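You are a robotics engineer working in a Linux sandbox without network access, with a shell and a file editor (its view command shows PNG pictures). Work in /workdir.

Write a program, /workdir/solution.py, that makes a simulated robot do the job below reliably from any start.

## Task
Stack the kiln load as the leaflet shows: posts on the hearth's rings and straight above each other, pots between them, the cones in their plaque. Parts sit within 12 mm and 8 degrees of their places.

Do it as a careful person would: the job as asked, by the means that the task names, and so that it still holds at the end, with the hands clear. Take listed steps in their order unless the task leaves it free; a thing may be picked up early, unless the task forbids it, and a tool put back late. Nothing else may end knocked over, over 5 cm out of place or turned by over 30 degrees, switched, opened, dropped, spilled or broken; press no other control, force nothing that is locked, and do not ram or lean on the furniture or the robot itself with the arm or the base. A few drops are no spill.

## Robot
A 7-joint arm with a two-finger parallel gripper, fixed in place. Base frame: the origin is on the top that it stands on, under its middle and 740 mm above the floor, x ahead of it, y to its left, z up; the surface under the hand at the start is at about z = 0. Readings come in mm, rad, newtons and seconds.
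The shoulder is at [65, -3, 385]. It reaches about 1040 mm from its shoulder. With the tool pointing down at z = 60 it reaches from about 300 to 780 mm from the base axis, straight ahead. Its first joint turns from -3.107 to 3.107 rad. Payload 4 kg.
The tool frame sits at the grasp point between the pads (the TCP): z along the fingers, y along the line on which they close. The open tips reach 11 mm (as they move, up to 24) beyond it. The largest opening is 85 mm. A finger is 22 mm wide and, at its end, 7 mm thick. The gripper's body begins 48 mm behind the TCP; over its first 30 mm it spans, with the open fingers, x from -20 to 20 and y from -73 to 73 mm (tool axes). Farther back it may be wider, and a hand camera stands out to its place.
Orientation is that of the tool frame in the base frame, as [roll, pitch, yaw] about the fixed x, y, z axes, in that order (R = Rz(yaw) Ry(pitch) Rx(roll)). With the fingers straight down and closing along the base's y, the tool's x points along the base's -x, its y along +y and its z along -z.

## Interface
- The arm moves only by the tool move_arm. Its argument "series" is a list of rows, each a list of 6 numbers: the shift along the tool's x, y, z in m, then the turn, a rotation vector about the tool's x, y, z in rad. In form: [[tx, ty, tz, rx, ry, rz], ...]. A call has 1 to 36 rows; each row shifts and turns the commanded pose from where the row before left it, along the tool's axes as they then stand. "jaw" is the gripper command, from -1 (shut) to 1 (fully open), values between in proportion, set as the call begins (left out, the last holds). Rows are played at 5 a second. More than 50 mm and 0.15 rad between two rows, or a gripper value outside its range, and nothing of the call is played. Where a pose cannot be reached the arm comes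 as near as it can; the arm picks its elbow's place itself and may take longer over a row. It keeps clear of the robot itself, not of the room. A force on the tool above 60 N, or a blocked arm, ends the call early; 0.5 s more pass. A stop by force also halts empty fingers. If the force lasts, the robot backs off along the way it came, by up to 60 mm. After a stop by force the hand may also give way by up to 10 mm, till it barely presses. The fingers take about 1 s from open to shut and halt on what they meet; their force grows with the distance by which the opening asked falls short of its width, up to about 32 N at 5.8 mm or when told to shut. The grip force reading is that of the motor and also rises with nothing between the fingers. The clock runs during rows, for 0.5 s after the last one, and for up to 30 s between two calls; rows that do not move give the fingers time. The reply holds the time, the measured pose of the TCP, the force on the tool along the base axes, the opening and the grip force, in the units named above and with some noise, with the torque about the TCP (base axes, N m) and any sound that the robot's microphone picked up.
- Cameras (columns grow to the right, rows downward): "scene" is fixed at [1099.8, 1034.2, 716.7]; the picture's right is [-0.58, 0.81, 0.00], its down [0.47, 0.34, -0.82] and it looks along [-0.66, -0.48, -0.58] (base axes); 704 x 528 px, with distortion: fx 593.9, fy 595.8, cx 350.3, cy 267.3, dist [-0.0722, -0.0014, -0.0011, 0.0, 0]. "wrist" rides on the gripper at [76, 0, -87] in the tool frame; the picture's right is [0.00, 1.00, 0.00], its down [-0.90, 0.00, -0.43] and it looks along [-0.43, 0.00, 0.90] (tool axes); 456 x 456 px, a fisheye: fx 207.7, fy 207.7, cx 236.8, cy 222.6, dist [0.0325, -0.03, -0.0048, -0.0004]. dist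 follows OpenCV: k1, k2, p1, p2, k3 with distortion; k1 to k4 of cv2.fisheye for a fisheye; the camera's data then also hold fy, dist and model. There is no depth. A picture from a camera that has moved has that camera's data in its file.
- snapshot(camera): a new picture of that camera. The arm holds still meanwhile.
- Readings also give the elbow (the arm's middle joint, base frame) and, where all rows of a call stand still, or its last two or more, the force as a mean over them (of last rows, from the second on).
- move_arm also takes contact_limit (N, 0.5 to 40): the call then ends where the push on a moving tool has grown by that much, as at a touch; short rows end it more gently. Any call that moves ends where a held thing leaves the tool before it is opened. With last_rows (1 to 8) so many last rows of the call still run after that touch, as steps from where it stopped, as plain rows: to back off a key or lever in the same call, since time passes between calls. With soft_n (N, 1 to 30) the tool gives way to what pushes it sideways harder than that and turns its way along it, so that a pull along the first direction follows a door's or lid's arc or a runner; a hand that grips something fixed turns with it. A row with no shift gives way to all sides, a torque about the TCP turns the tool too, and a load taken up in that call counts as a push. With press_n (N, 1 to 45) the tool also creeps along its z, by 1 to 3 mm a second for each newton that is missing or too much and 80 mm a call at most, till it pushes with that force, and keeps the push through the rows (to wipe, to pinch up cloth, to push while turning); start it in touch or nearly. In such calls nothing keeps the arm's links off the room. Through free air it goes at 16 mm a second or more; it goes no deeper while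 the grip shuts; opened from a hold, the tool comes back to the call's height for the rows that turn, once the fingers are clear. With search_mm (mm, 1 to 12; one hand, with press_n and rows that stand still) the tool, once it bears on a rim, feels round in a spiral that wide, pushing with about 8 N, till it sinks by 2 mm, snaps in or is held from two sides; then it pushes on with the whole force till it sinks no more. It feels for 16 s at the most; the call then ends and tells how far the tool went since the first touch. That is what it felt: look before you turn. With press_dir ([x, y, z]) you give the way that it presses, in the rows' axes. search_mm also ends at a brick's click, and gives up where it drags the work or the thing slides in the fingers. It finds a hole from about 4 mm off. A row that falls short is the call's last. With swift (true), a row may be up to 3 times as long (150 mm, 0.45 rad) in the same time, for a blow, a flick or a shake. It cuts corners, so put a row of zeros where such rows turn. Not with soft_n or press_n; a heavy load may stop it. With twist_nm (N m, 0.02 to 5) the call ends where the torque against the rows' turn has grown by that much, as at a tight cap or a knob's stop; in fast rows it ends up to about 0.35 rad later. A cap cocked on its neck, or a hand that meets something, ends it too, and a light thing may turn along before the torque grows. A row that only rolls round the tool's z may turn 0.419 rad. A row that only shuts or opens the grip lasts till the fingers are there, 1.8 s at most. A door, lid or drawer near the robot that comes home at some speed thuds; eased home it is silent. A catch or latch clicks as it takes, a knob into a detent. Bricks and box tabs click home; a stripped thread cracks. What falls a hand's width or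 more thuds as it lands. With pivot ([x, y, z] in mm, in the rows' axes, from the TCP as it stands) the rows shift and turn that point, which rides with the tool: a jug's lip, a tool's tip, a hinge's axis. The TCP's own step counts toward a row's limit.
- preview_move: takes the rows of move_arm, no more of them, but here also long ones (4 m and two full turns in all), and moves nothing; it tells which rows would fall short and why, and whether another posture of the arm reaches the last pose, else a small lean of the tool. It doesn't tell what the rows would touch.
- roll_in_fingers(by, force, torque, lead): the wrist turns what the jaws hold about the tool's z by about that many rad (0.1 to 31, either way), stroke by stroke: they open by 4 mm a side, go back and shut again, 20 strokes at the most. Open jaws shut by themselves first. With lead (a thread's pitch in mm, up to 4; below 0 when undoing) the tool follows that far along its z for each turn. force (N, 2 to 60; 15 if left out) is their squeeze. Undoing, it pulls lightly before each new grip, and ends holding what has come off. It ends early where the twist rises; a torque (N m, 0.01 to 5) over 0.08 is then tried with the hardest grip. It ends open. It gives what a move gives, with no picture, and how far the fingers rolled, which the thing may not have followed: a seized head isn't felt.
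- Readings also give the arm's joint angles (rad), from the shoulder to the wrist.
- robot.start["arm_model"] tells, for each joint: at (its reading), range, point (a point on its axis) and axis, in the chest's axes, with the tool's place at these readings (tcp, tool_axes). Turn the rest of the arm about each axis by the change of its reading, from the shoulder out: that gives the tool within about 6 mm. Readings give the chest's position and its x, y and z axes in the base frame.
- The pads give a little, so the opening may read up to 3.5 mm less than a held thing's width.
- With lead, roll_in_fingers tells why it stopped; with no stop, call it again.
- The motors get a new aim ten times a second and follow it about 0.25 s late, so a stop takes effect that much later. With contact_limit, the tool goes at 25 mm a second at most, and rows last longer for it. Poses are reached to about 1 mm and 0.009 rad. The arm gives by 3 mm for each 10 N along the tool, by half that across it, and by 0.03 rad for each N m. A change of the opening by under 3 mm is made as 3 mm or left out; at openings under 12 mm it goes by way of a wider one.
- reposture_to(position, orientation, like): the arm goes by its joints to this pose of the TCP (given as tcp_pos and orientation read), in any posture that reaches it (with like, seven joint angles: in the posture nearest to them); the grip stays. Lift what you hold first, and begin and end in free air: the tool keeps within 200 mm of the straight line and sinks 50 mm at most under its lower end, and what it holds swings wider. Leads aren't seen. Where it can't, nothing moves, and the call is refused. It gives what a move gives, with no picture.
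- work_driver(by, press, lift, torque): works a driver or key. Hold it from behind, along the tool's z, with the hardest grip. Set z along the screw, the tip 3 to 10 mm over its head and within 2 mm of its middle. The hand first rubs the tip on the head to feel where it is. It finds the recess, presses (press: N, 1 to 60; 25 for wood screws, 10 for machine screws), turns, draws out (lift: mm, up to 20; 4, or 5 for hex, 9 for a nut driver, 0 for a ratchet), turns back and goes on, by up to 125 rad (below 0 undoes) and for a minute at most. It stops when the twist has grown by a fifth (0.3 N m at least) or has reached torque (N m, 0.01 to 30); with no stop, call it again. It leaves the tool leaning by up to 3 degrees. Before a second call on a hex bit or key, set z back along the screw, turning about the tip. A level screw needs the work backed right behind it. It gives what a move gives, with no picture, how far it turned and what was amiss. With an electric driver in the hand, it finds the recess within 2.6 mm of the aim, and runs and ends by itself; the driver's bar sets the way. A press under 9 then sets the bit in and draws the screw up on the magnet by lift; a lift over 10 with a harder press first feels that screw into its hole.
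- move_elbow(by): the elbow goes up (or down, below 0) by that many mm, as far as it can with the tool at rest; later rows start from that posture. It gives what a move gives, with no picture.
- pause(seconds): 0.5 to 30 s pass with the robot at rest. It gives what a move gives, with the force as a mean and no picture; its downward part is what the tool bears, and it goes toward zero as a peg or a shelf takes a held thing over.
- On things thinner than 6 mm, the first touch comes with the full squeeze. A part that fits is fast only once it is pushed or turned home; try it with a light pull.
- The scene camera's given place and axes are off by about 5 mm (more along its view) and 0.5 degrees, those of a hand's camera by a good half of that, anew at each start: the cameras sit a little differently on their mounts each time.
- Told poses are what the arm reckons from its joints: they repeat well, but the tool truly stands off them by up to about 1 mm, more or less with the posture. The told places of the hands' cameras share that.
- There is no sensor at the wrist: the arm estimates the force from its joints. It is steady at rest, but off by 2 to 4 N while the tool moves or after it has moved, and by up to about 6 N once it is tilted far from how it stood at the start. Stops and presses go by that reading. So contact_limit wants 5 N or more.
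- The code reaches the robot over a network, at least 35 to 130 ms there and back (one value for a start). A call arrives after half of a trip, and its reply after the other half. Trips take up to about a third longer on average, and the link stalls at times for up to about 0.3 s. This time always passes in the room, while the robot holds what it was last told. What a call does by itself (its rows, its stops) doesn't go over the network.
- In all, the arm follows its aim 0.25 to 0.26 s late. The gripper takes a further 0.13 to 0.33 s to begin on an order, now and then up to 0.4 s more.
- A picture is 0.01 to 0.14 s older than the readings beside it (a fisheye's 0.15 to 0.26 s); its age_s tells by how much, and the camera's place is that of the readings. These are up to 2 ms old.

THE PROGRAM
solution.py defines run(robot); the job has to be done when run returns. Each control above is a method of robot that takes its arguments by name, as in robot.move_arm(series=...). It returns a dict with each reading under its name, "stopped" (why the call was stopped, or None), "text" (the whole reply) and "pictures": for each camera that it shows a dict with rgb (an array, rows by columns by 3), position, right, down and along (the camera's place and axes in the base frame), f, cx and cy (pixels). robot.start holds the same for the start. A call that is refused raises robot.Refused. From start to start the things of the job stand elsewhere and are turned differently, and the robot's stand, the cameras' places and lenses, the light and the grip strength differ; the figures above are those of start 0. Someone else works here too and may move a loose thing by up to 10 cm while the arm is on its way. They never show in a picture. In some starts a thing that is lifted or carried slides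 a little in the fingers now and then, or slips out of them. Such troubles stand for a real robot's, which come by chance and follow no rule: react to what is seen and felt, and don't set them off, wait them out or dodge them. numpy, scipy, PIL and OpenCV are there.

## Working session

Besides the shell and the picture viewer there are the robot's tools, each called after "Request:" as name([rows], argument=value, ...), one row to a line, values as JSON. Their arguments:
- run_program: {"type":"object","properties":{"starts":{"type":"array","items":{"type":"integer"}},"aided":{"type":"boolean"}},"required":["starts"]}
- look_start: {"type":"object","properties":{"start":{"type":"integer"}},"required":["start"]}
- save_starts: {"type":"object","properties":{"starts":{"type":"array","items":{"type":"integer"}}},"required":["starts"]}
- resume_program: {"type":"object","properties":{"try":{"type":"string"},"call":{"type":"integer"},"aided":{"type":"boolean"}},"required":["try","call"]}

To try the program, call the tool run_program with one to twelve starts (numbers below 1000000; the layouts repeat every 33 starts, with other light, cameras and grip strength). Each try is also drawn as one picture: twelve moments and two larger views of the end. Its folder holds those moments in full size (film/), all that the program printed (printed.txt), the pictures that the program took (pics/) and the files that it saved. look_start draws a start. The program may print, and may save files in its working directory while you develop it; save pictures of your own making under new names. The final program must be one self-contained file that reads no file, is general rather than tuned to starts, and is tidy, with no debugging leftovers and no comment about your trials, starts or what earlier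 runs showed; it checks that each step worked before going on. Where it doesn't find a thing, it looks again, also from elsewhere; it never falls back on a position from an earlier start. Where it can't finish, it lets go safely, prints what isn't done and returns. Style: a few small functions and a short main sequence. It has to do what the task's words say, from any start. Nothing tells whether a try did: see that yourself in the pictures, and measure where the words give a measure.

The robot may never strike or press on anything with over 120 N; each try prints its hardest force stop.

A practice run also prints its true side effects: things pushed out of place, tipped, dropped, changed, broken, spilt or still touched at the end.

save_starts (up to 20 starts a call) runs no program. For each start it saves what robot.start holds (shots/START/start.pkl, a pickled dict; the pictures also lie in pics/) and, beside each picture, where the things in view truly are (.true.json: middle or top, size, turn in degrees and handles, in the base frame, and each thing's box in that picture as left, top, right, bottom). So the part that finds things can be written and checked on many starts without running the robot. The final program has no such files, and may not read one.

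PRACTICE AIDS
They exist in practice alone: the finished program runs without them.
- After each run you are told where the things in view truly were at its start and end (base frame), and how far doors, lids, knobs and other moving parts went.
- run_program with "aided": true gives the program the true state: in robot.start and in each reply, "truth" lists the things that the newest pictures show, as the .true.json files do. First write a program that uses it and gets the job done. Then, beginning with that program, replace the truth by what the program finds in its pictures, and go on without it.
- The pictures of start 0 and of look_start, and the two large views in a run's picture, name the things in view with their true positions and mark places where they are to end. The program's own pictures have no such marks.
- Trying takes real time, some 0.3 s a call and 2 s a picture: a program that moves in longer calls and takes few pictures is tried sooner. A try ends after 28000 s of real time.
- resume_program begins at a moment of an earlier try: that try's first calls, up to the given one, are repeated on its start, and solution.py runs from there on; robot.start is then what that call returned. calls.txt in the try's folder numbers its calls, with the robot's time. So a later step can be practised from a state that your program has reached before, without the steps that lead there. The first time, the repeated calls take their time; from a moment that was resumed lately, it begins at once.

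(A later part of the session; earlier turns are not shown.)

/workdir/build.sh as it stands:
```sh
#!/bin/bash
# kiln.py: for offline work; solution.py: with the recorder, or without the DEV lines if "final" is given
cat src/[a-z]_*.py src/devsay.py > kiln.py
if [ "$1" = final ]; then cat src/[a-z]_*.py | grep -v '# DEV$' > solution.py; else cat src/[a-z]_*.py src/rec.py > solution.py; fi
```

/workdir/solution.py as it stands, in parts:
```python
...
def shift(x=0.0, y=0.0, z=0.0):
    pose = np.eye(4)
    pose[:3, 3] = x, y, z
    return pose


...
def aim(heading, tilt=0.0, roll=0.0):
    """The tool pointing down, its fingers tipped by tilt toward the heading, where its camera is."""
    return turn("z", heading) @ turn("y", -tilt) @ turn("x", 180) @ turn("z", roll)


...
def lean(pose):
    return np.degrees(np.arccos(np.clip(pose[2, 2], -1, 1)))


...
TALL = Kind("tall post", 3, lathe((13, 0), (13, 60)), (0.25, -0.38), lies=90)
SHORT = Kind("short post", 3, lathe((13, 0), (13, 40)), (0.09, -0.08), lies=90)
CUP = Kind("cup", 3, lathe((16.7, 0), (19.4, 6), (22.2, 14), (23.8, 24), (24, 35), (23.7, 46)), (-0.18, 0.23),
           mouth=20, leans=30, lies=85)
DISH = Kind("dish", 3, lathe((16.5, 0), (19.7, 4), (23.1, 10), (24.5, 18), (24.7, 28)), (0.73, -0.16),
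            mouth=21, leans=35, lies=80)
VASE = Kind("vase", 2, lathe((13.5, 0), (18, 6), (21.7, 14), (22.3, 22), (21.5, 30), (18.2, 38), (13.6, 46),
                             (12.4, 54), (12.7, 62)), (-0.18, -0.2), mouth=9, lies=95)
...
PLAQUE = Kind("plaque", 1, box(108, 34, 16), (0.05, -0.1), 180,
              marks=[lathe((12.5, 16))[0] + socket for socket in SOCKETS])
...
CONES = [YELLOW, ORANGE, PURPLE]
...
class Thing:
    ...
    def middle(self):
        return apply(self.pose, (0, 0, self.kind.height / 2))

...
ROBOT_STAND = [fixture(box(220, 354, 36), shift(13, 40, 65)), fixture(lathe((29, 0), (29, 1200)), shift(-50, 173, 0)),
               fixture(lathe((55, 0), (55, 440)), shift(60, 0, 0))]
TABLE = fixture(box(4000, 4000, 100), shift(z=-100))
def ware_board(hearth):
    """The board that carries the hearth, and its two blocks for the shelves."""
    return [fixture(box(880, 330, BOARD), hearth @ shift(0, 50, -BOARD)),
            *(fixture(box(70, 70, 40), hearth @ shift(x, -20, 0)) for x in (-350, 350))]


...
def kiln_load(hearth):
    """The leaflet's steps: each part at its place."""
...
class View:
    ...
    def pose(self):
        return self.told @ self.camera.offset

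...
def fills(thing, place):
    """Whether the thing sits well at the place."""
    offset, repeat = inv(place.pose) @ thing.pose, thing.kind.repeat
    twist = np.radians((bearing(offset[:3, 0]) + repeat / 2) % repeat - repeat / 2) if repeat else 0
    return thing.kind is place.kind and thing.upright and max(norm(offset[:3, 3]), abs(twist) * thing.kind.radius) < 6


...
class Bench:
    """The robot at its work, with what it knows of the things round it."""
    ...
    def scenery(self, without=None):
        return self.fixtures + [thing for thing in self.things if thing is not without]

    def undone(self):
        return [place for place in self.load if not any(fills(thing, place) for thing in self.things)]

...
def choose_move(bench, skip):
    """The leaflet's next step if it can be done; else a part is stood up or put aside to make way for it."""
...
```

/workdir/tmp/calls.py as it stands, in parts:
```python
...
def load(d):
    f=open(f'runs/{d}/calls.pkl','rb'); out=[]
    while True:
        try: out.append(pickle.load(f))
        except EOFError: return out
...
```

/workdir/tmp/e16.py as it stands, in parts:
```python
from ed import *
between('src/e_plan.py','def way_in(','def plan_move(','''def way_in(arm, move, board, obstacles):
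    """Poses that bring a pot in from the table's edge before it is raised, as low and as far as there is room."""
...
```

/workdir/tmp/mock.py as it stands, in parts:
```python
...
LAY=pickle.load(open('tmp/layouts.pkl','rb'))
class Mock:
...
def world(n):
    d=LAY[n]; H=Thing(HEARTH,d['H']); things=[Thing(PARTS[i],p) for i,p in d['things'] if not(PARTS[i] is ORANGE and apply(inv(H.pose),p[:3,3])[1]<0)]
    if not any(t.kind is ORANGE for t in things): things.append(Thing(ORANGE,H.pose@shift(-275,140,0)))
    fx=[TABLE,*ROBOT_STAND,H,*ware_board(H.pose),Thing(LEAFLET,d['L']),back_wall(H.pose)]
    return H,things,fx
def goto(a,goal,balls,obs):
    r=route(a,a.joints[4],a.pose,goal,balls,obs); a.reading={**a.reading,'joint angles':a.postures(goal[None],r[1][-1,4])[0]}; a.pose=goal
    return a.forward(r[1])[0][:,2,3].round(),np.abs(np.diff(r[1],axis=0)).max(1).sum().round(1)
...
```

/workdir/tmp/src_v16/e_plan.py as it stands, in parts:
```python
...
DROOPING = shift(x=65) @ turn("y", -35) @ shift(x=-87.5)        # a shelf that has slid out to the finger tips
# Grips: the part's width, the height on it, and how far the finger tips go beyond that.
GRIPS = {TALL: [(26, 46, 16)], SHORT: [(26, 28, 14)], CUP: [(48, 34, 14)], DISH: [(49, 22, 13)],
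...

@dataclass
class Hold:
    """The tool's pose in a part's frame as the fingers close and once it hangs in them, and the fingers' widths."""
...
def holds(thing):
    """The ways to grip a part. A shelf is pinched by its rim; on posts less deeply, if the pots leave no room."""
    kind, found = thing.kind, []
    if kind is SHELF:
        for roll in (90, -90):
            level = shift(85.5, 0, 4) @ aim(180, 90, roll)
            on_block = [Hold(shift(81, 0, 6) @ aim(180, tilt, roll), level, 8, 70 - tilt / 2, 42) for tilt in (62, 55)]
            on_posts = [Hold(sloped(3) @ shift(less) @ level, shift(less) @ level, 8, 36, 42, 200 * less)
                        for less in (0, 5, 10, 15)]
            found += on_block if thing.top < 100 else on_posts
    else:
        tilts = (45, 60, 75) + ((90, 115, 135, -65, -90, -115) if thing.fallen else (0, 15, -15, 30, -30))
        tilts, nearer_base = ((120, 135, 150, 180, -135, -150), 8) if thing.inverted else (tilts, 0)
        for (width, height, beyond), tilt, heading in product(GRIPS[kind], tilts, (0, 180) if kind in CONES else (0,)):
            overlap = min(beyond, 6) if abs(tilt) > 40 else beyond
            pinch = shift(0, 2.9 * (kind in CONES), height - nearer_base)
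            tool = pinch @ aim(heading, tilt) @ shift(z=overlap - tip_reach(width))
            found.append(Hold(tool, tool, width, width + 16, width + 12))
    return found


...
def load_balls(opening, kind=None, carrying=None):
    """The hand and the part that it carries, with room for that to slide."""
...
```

```bash
cd /workdir && python3 - <<'E'
p='src/e_plan.py'; s=open(p).read()
old=s[s.index('# Grips:'):s.index('@dataclass\nclass Hold')]
new='''# Grips: the part's width, the height on it, how far the finger tips go beyond that, and a cost if it is a last resort.
GRIPS = {TALL: [(26, 46, 16, 0)], SHORT: [(26, 28, 14, 0)], CUP: [(48, 34, 14, 0), (48, 40, 12, 90)],
         DISH: [(49, 22, 13, 0)], VASE: [(44, 22, 12, 0), (25, 56, 8, 0)], PLAQUE: [(34, 11, 7, 0)],
         **dict.fromkeys(CONES, [(17.5, 15, 5.3, 0)])}


'''
s=s.replace(old,new)
s=s.replace('''        for (width, height, beyond), tilt, heading in product(GRIPS[kind], tilts, (0, 180) if kind in CONES else (0,)):
''','''        headings = (0, 180) if kind in CONES else (0,)
        for (width, height, beyond, cost), tilt, heading in product(GRIPS[kind], tilts, headings):
''')
s=s.replace('Hold(tool, tool, width, width + 16, width + 12))','Hold(tool, tool, width, width + 16, width + 12, cost))')
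open(p,'w').write(s)
E
./build.sh final && diff solution.py tmp/final_v16.py; awk 'length>120' solution.py
cat > tmp/cups.py <<'E'
import sys; sys.path.insert(0,'tmp')
from mock import *
kiln.say=lambda *a:0
def bench(n):
    H,things,fx=world(n); b=Bench(Mock(n)); b.hearth=H; b.board,*b.blocks=ware_board(H.pose); b.fixtures=[TABLE,*ROBOT_STAND,H,b.board,*b.blocks,*fx[-2:]]; b.load=kiln_load(H.pose); b.things=things
    for t,p in zip([t for t in things if t.kind is TALL],b.load[:3]): t.pose=p.pose
    goto(b.arm,H.pose@shift(210,10,260)@aim(45,15),load_balls(85),b.scenery()); return b
def go(b):
    out=[]
    for _ in range(6):
        if b.undone()[0].kind is not CUP: break
        try: m=choose_move(b,0)
        except Trouble: out.append('FAIL'); break
        direct=fills(Thing(m.thing.kind,m.goal),b.undone()[0])
        out.append(f"{m.thing.kind.name}{'' if direct else '-aside'} t{180-lean(m.grasp):.0f}{' HIGH' if m.hold.cost else ''}"); m.thing.pose=m.goal
    return out
if sys.argv[1]=='lay':
    for n in sorted(LAY): print(n,go(bench(n)),flush=True)
else:
    for xy in [(829,517),(810,510),(850,500),(870,480),(780,500),(860,540),(830,540),(870,520)]:
        b=bench(23); max([t for t in b.things if t.kind is CUP],key=lambda t:t.middle[0]).pose=shift(*xy,12); t0=time.time(); print(xy,go(b),round(time.time()-t0),flush=True)
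E
export OMP_NUM_THREADS=1 PYTHONPATH=$PYTHONPATH:/workdir; (python3 tmp/cups.py lay > tmp/cups_a.txt 2>&1 &) ; time python3 tmp/cups.py far; sleep 5; cat tmp/cups_a.txt
```

```text
682,685c682,684
< # Grips: the part's width, the height on it, how far the finger tips go beyond that, and a cost if it is a last resort.
< GRIPS = {TALL: [(26, 46, 16, 0)], SHORT: [(26, 28, 14, 0)], CUP: [(48, 34, 14, 0), (48, 40, 12, 90)],
<          DISH: [(49, 22, 13, 0)], VASE: [(44, 22, 12, 0), (25, 56, 8, 0)], PLAQUE: [(34, 11, 7, 0)],
<          **dict.fromkeys(CONES, [(17.5, 15, 5.3, 0)])}
---
> # Grips: the part's width, the height on it, and how far the finger tips go beyond that.
> GRIPS = {TALL: [(26, 46, 16)], SHORT: [(26, 28, 14)], CUP: [(48, 34, 14)], DISH: [(49, 22, 13)],
>          VASE: [(44, 22, 12), (25, 56, 8)], PLAQUE: [(34, 11, 7)], **dict.fromkeys(CONES, [(17.5, 15, 5.3)])}
717,718c716
<         headings = (0, 180) if kind in CONES else (0,)
<         for (width, height, beyond, cost), tilt, heading in product(GRIPS[kind], tilts, headings):
---
>         for (width, height, beyond), tilt, heading in product(GRIPS[kind], tilts, (0, 180) if kind in CONES else (0,)):
722c720
<             found.append(Hold(tool, tool, width, width + 16, width + 12, cost))
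---
>             found.append(Hold(tool, tool, width, width + 16, width + 12))
(829, 517) ['cup t0', 'cup t15', 'cup t45 HIGH'] 3
(810, 510) ['cup t0', 'cup t15', 'cup t45 HIGH'] 3
(850, 500) ['cup t0', 'cup t15', 'cup t45 HIGH'] 3
(870, 480) ['cup t0', 'cup t15', 'cup t45 HIGH'] 3
(780, 500) ['cup t0', 'cup t15', 'cup t45 HIGH'] 3
(860, 540) ['cup t0', 'cup t15', 'cup t60 HIGH'] 3
(830, 540) ['cup t0', 'cup t15', 'cup t45'] 3
(870, 520) ['cup t0', 'cup t15', 'cup t60 HIGH'] 3
0 ['cup t15', 'cup t15', 'cup t15']
2 ['cup t0', 'cup t15', 'cup t15']
3 ['cup t0', 'cup t0', 'cup t0']
4 ['cup t0', 'cup t0', 'cup t15']
5 ['cup t0', 'cup t15', 'cup t15']
6 ['cup t0', 'cup t15', 'cup t15']
real	0m24.380s
user	0m23.321s
sys	0m0.866s
```

```bash
cd /workdir && while pgrep -f "tmp/cups.py lay" >/dev/null; do sleep 3; [ $(wc -l < tmp/cups_a.txt) -ge 33 ] && break; done; tr '\n' ' ' < tmp/cups_a.txt; cp solution.py tmp/final_v17.py; rm -rf tmp/src_v17; cp -r src tmp/src_v17; md5sum solution.py
```

```text
0 ['cup t15', 'cup t15', 'cup t15'] 2 ['cup t0', 'cup t15', 'cup t15'] 3 ['cup t0', 'cup t0', 'cup t0'] 4 ['cup t0', 'cup t0', 'cup t15'] 5 ['cup t0', 'cup t15', 'cup t15'] 6 ['cup t0', 'cup t15', 'cup t15'] 7 ['cup t0', 'cup t15', 'cup t15'] 8 ['cup t0', 'cup t15', 'cup t15'] 9 ['cup t0', 'cup t15', 'cup t15'] 10 ['cup t0', 'cup t15', 'cup t15'] 11 ['cup t0', 'cup t15', 'cup t15'] 12 ['cup t0', 'cup t15', 'cup t15'] 13 ['cup t0', 'cup t0', 'cup t15'] 14 ['cup t0', 'cup t0', 'cup t15'] 15 ['cup t0', 'cup t0', 'cup t15'] 16 ['cup t0', 'cup t15', 'cup t15'] 17 ['cup t0', 'cup t0', 'cup t15'] 18 ['cup t0', 'cup t15', 'cup t15'] 19 ['cup t0', 'cup t15', 'cup t15'] 20 ['cup t0', 'cup t15', 'cup t30'] 21 ['cup t0', 'cup t15', 'cup t15'] 22 ['cup t0', 'cup t15', 'cup t30'] 23 ['cup t0',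 'cup t15', 'cup t45'] 24 ['cup t0', 'cup t15', 'cup t30'] 25 ['cup t0', 'cup t15', 'cup t15'] 26 ['cup t0', 'cup t15', 'cup t15'] 27 ['cup t0', 'cup t0', 'cup t15'] 28 ['cup t0', 'cup t15', 'cup t15'] 29 ['cup t0', 'cup t0', 'cup t15'] 30 ['cup t0', 'cup t15', 'cup t15'] 31 ['cup t0', 'cup t0', 'cup t15'] 32 ['cup t0', 'cup t0', 'cup t15'] 34 ['cup t0', 'cup t15', 'cup t15'] e440db90472b04bd879f9489dacf47ec  solution.py
```

Request:
run_program(starts=[2135])

```text
start 2135: the program ran to its end; ended at 797 s after 415 calls; force stops 0; side effects: none; picture: runs/049_start2135/film.png
truly, at the start (base frame, mm): tall kiln post middle [598.0, 310.0, 42.0], turned -77.0 degrees; sake cup middle [665.0, 314.0, 35.0], turned 139.0 degrees; tall kiln post middle [598.0, 400.0, 42.0], turned -180.0 degrees; sake cup middle [663.0, 407.0, 35.0], turned -180.0 degrees; tall kiln post middle [598.0, 475.0, 42.0], turned -180.0 degrees; sake cup middle [776.0, 514.0, 35.0], turned -142.0 degrees; round kiln shelf middle [800.0, 380.0, 56.0], turned -180.0 degrees; short kiln post middle [302.0, 325.0, 32.0], turned 180.0 degrees; sauce dish middle [237.0, 325.0, 26.0], turned -180.0 degrees; short kiln post middle [302.0, 400.0, 32.0], turned 180.0 degrees; sauce dish middle [237.0, 407.0, 26.0], turned -180.0 degrees; short kiln post middle [302.0, 475.0, 32.0], turned -180.0 degrees; sauce dish middle [448.0, 584.0, 26.0], turned 79.0 degrees; round kiln shelf middle [100.0, 380.0, 56.0], turned -180.0 degrees; bud vase middle [774.0, 585.0, 43.0], turned -175.0 degrees; bud vase middle [668.0, 593.0, 43.0], turned -48.0 degrees
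truly, at the end (base frame, mm): sake cup middle [404.0, 373.0, 71.0], turned 120.0 degrees; tall kiln post middle [392.0, 434.0, 78.0], turned 180.0 degrees; round kiln shelf middle [451.0, 399.0, 112.0], turned -169.0 degrees; short kiln post middle [393.0, 435.0, 136.0], turned 150.0 degrees; sauce dish middle [405.0, 374.0, 130.0], turned 63.0 degrees; round kiln shelf middle [451.0, 400.0, 160.0], turned 24.0 degrees; bud vase middle [404.0, 375.0, 195.0], turned -101.0 degrees; bud vase middle [495.0, 373.0, 195.0], turned -48.0 degrees; cone plaque middle [450.0, 445.0, 172.0], turned 180.0 degrees; yellow witness cone middle [486.0, 447.0, 204.0], turned 179.0 degrees; orange witness cone middle [449.0, 447.0, 204.0], turned -180.0 degrees; purple witness cone middle [414.0, 447.0, 204.0], turned -180.0 degrees; kiln hearth middle [450.0, 400.0, 30.0], turned -180.0 degrees; kiln ware board middle [450.0, 450.0, 26.0], turned -180.0 degrees; kiln leaflet middle [407.0, 136.0, 133.0], turned -178.0 degrees
The kiln load is stacked.
```

```bash
cd /workdir && cat src/exp_head.py; cat lib.py | head -20; ls shots | tr '\n' ' '
```

```text
from core import *
import pickle
np.set_printoptions(precision=1,suppress=True,linewidth=200)
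LOG=open('log.txt','w')
class X(Arm):
    def log(s,tag):
        r=s.reading; print(tag,s.pose[:3,3],'err',s.measured()[:3,3]-s.pose[:3,3],r['stopped'],'t',r['clock'],'F',r['ft_force'],'M',r['moment'],'w',r['gripper_width'],r['grip_force'],'q',np.round(r['joint angles'],2).tolist(), r['text'].split('chest axes')[1].split('\n',1)[1:],file=LOG,flush=True)
    def g(s,*a,**k): ok=s.go(*a,**k); s.log('go'); return ok
    def j(s,w,n=1): s.play([],still=n,jaw=jaw(w)); s.log(f'jaw {w}')
    def e(s,by=300):
        z=s.reading['elbow'][2]; s.reading=s.robot.move_elbow(by=by); s.log(f'elbow {z}->{s.reading["elbow"][2]}')
    def shot(s,name=None,cam='wrist'):
        r=s.robot.snapshot(camera=cam)
        print('   shot',cam,[(t['centre'],t['tilt']) for t in r.get('truth',[]) if name and name in t['name']],file=LOG,flush=True); return r
import pickle,json,cv2,numpy as np
def load(s): return pickle.load(open(f'/workdir/shots/{s}/start.pkl','rb'))
def truth(s,c='scene'): return json.load(open(f'/workdir/shots/{s}/pics/000_{c}.true.json'))['things']
def loadpic(path):
    p=json.load(open(path[:-4]+'.json')); p['rgb']=cv2.imread(path)[:,:,::-1].copy(); return p
class Cam:
    def __init__(s,p):
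        s.rgb=p['rgb']; s.pos=np.array(p['position'],float)
        s.R=np.array([p['right'],p['down'],p['along']],float)
        s.f=np.array([p['f'],p.get('fy',p['f'])]); s.c=np.array([p['cx'],p['cy']]); s.k=np.array(p['dist'],float); s.fish=p['model']=='fisheye'
    def project(s,P):
        q=(np.asarray(P,float)-s.pos)@s.R.T
        if s.fish:
            r=np.hypot(q[...,0],q[...,1])+1e-9; t=np.arctan2(r,q[...,2]); t2=t*t
            d=t*(1+t2*(s.k[0]+t2*(s.k[1]+t2*(s.k[2]+t2*s.k[3]))))
            u=q[...,:2]*(d/r)[...,None]
        else:
            x=q[...,0]/q[...,2]; y=q[...,1]/q[...,2]; r2=x*x+y*y; k1,k2,p1,p2,k3=s.k
            g=1+r2*(k1+r2*(k2+r2*k3))
            u=np.stack([x*g+2*p1*x*y+p2*(r2+2*x*x),y*g+p1*(r2+2*y*y)+2*p2*x*y],-1)
0 10 1000 1001 1002 1003 1004 1005 1006 1007 1008 1009 1010 1011 1012 1013 1014 1015 1016 1017 1018 1019 11 12 13 14 15 16 17 18 19 2 20 21 22 23 24 25 26 27 28 29 3 30 3000 3001 3002 3003 3004 3005 3006 3007 3008 3009 3010 3011 3012 3013 3014 3015 3016 3017 3018 3019 31 32 34 4 5 6 7 8 9 
```

```bash
cd /workdir && cat tmp/rec_resume.py; ./build.sh; cat tmp/rec_resume.py >> solution.py; python3 -c "import ast;ast.parse(open('solution.py').read())"
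```

```text
_MODEL = {'at': [1.69943, 0.47176, -0.26093, 1.51111, 0.12706, 1.17513, 1.16047], 'range': [[-3.05433, 3.05433], [-2.19911, 2.19911], [-3.05433, 3.05433], [0.03491, 2.53073], [-3.05433, 3.05433], [-2.04204, 2.04204], [-3.05433, 3.05433]], 'point': [[60.0, 0.0, -128.3], [65.3, 0.7, 0.0], [59.4, 96.3, 187.4], [41.2, 188.9, 375.6], [-41.6, 363.0, 296.0], [-80.9, 452.5, 255.2], [-81.1, 452.4, 87.8]], 'axis': [[0.0, 0.0, 1.0], [-0.9917, -0.1283, 0.0], [0.0583, -0.4507, -0.8908], [-0.9287, -0.3518, 0.1172], [0.369, -0.8458, 0.3852], [-0.9166, -0.3998, 0.0003], [0.0003, -0.0001, 1.0]], 'slides': [False, False, False, False, False, False, False], 'tcp': [-81.1, 452.5, -54.3], 'tool_axes': [[-1.0, -0.0009, 0.0003], [-0.0009, 1.0, 0.0001], [-0.0003, 0.0001, -1.0]]}
_rinit = Recorder.__init__
def _rinit2(s, robot):
    class R:
        def __getattr__(_, n): return getattr(robot, n)
    r = R()
    pics = {**robot.snapshot(camera='scene')['pictures'], **robot.snapshot(camera='wrist')['pictures']}
    r.start = {'arm_model': _MODEL, 'chest position': [0.1, 0.1, 384.9], **robot.start, 'pictures': pics}
    _rinit(s, r)
Recorder.__init__ = _rinit2
```

Request:
resume_program(try="048_start2135", call=134)

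```text
start 2135: the program ran to its end; ended at 883 s after 325 calls; force stops 0; side effects: none; picture: runs/050_start2135/film.png
truly, at the start (base frame, mm): tall kiln post middle [598.0, 310.0, 42.0], turned -77.0 degrees; sake cup middle [665.0, 314.0, 35.0], turned 139.0 degrees; tall kiln post middle [598.0, 400.0, 42.0], turned -180.0 degrees; sake cup middle [663.0, 407.0, 35.0], turned -180.0 degrees; tall kiln post middle [598.0, 475.0, 42.0], turned -180.0 degrees; sake cup middle [776.0, 514.0, 35.0], turned -142.0 degrees; round kiln shelf middle [800.0, 380.0, 56.0], turned -180.0 degrees; short kiln post middle [302.0, 325.0, 32.0], turned 180.0 degrees; sauce dish middle [237.0, 325.0, 26.0], turned -180.0 degrees; short kiln post middle [302.0, 400.0, 32.0], turned 180.0 degrees; sauce dish middle [237.0, 407.0, 26.0], turned -180.0 degrees; short kiln post middle [302.0, 475.0, 32.0], turned -180.0 degrees; sauce dish middle [448.0, 584.0, 26.0], turned 79.0 degrees; round kiln shelf middle [100.0, 380.0, 56.0], turned -180.0 degrees; bud vase middle [774.0, 585.0, 43.0], turned -175.0 degrees; bud vase middle [668.0, 593.0, 43.0], turned -48.0 degrees
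truly, at the end (base frame, mm): sake cup middle [404.0, 374.0, 71.0], turned 120.0 degrees; tall kiln post middle [392.0, 434.0, 78.0], turned -180.0 degrees; round kiln shelf middle [450.0, 399.0, 112.0], turned -169.0 degrees; short kiln post middle [393.0, 435.0, 136.0], turned 150.0 degrees; sauce dish middle [406.0, 374.0, 130.0], turned 63.0 degrees; round kiln shelf middle [451.0, 399.0, 160.0], turned 24.0 degrees; bud vase middle [405.0, 375.0, 195.0], turned -101.0 degrees; bud vase middle [495.0, 374.0, 195.0], turned -48.0 degrees; cone plaque middle [452.0, 444.0, 172.0], turned 180.0 degrees; yellow witness cone middle [488.0, 447.0, 204.0], turned 179.0 degrees; orange witness cone middle [452.0, 447.0, 204.0], turned 180.0 degrees; purple witness cone middle [417.0, 447.0, 204.0], turned 180.0 degrees; kiln hearth middle [450.0, 400.0, 30.0], turned -180.0 degrees; kiln ware board middle [450.0, 450.0, 26.0], turned -180.0 degrees; kiln leaflet middle [407.0, 136.0, 133.0], turned -178.0 degrees
The kiln load is stacked.
```

```bash
cd /workdir && cp tmp/final_v17.py solution.py && md5sum solution.py && grep -n -E "found cup|STEP cup|from cup|GAP|TROUBLE" runs/050_start2135/log.txt | head; awk '/STEP cup/{f=1} /STEP shelf/{if(f) exit} f' runs/050_start2135/log.txt | cut -c1-170
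```

```text
e440db90472b04bd879f9489dacf47ec  solution.py
18:   found cup [450.77 453.04  71.  ] 0 0.96
19:   found cup [404.37 373.41  71.  ] 0 0.95
20:   found cup [829.24 515.82  35.  ] 0 0.95
67:   found cup [829.41 516.62  35.  ] 0 0.95
92:STEP cup [495.73 374.19  48.  ] 0 1 1
94:   from cup [829.41 516.62  12.  ] to [495.73 374.19  48.  ] tilt 45 45 width 48
124:   GAP 1.8 shelf with short post call 78
137:   GAP 1.8 shelf with short post call 96
150:   GAP 0.2 shelf with short post call 114
163:   GAP -3.4 shelf with dish call 132
STEP cup [495.73 374.19  48.  ] 0 1 1
   options 24 [210, 216, 237]
   from cup [829.41 516.62  12.  ] to [495.73 374.19  48.  ] tilt 45 45 width 48
   picture 23 t 330.4
   refit cup [-0.66 -0.63  0.  ] 0.0 [0.98 0.95 1.  ] [828.76 515.98  12.  ]
   picture 26 t 333.4
   refit cup [-0.29 -0.27  0.  ] 0.0 [0.97 0.91 1.  ] [828.47 515.71  12.  ]
   grip 46.9 31.1 [0.7, -0.1, 0.5] [ 0.14 -0.22 -0.46]
   lifted 46.9 [0.1, -1.13, -1.6]
   touch [ 0.4  -0.1   0.12] [0.5, 0.0, 2.7] True 46.9
   picture 38 t 362.4
   refit cup [-0.73  1.01  0.  ] 0.0 [0.97 0.97 1.  ] [495.   375.21  48.  ]
```

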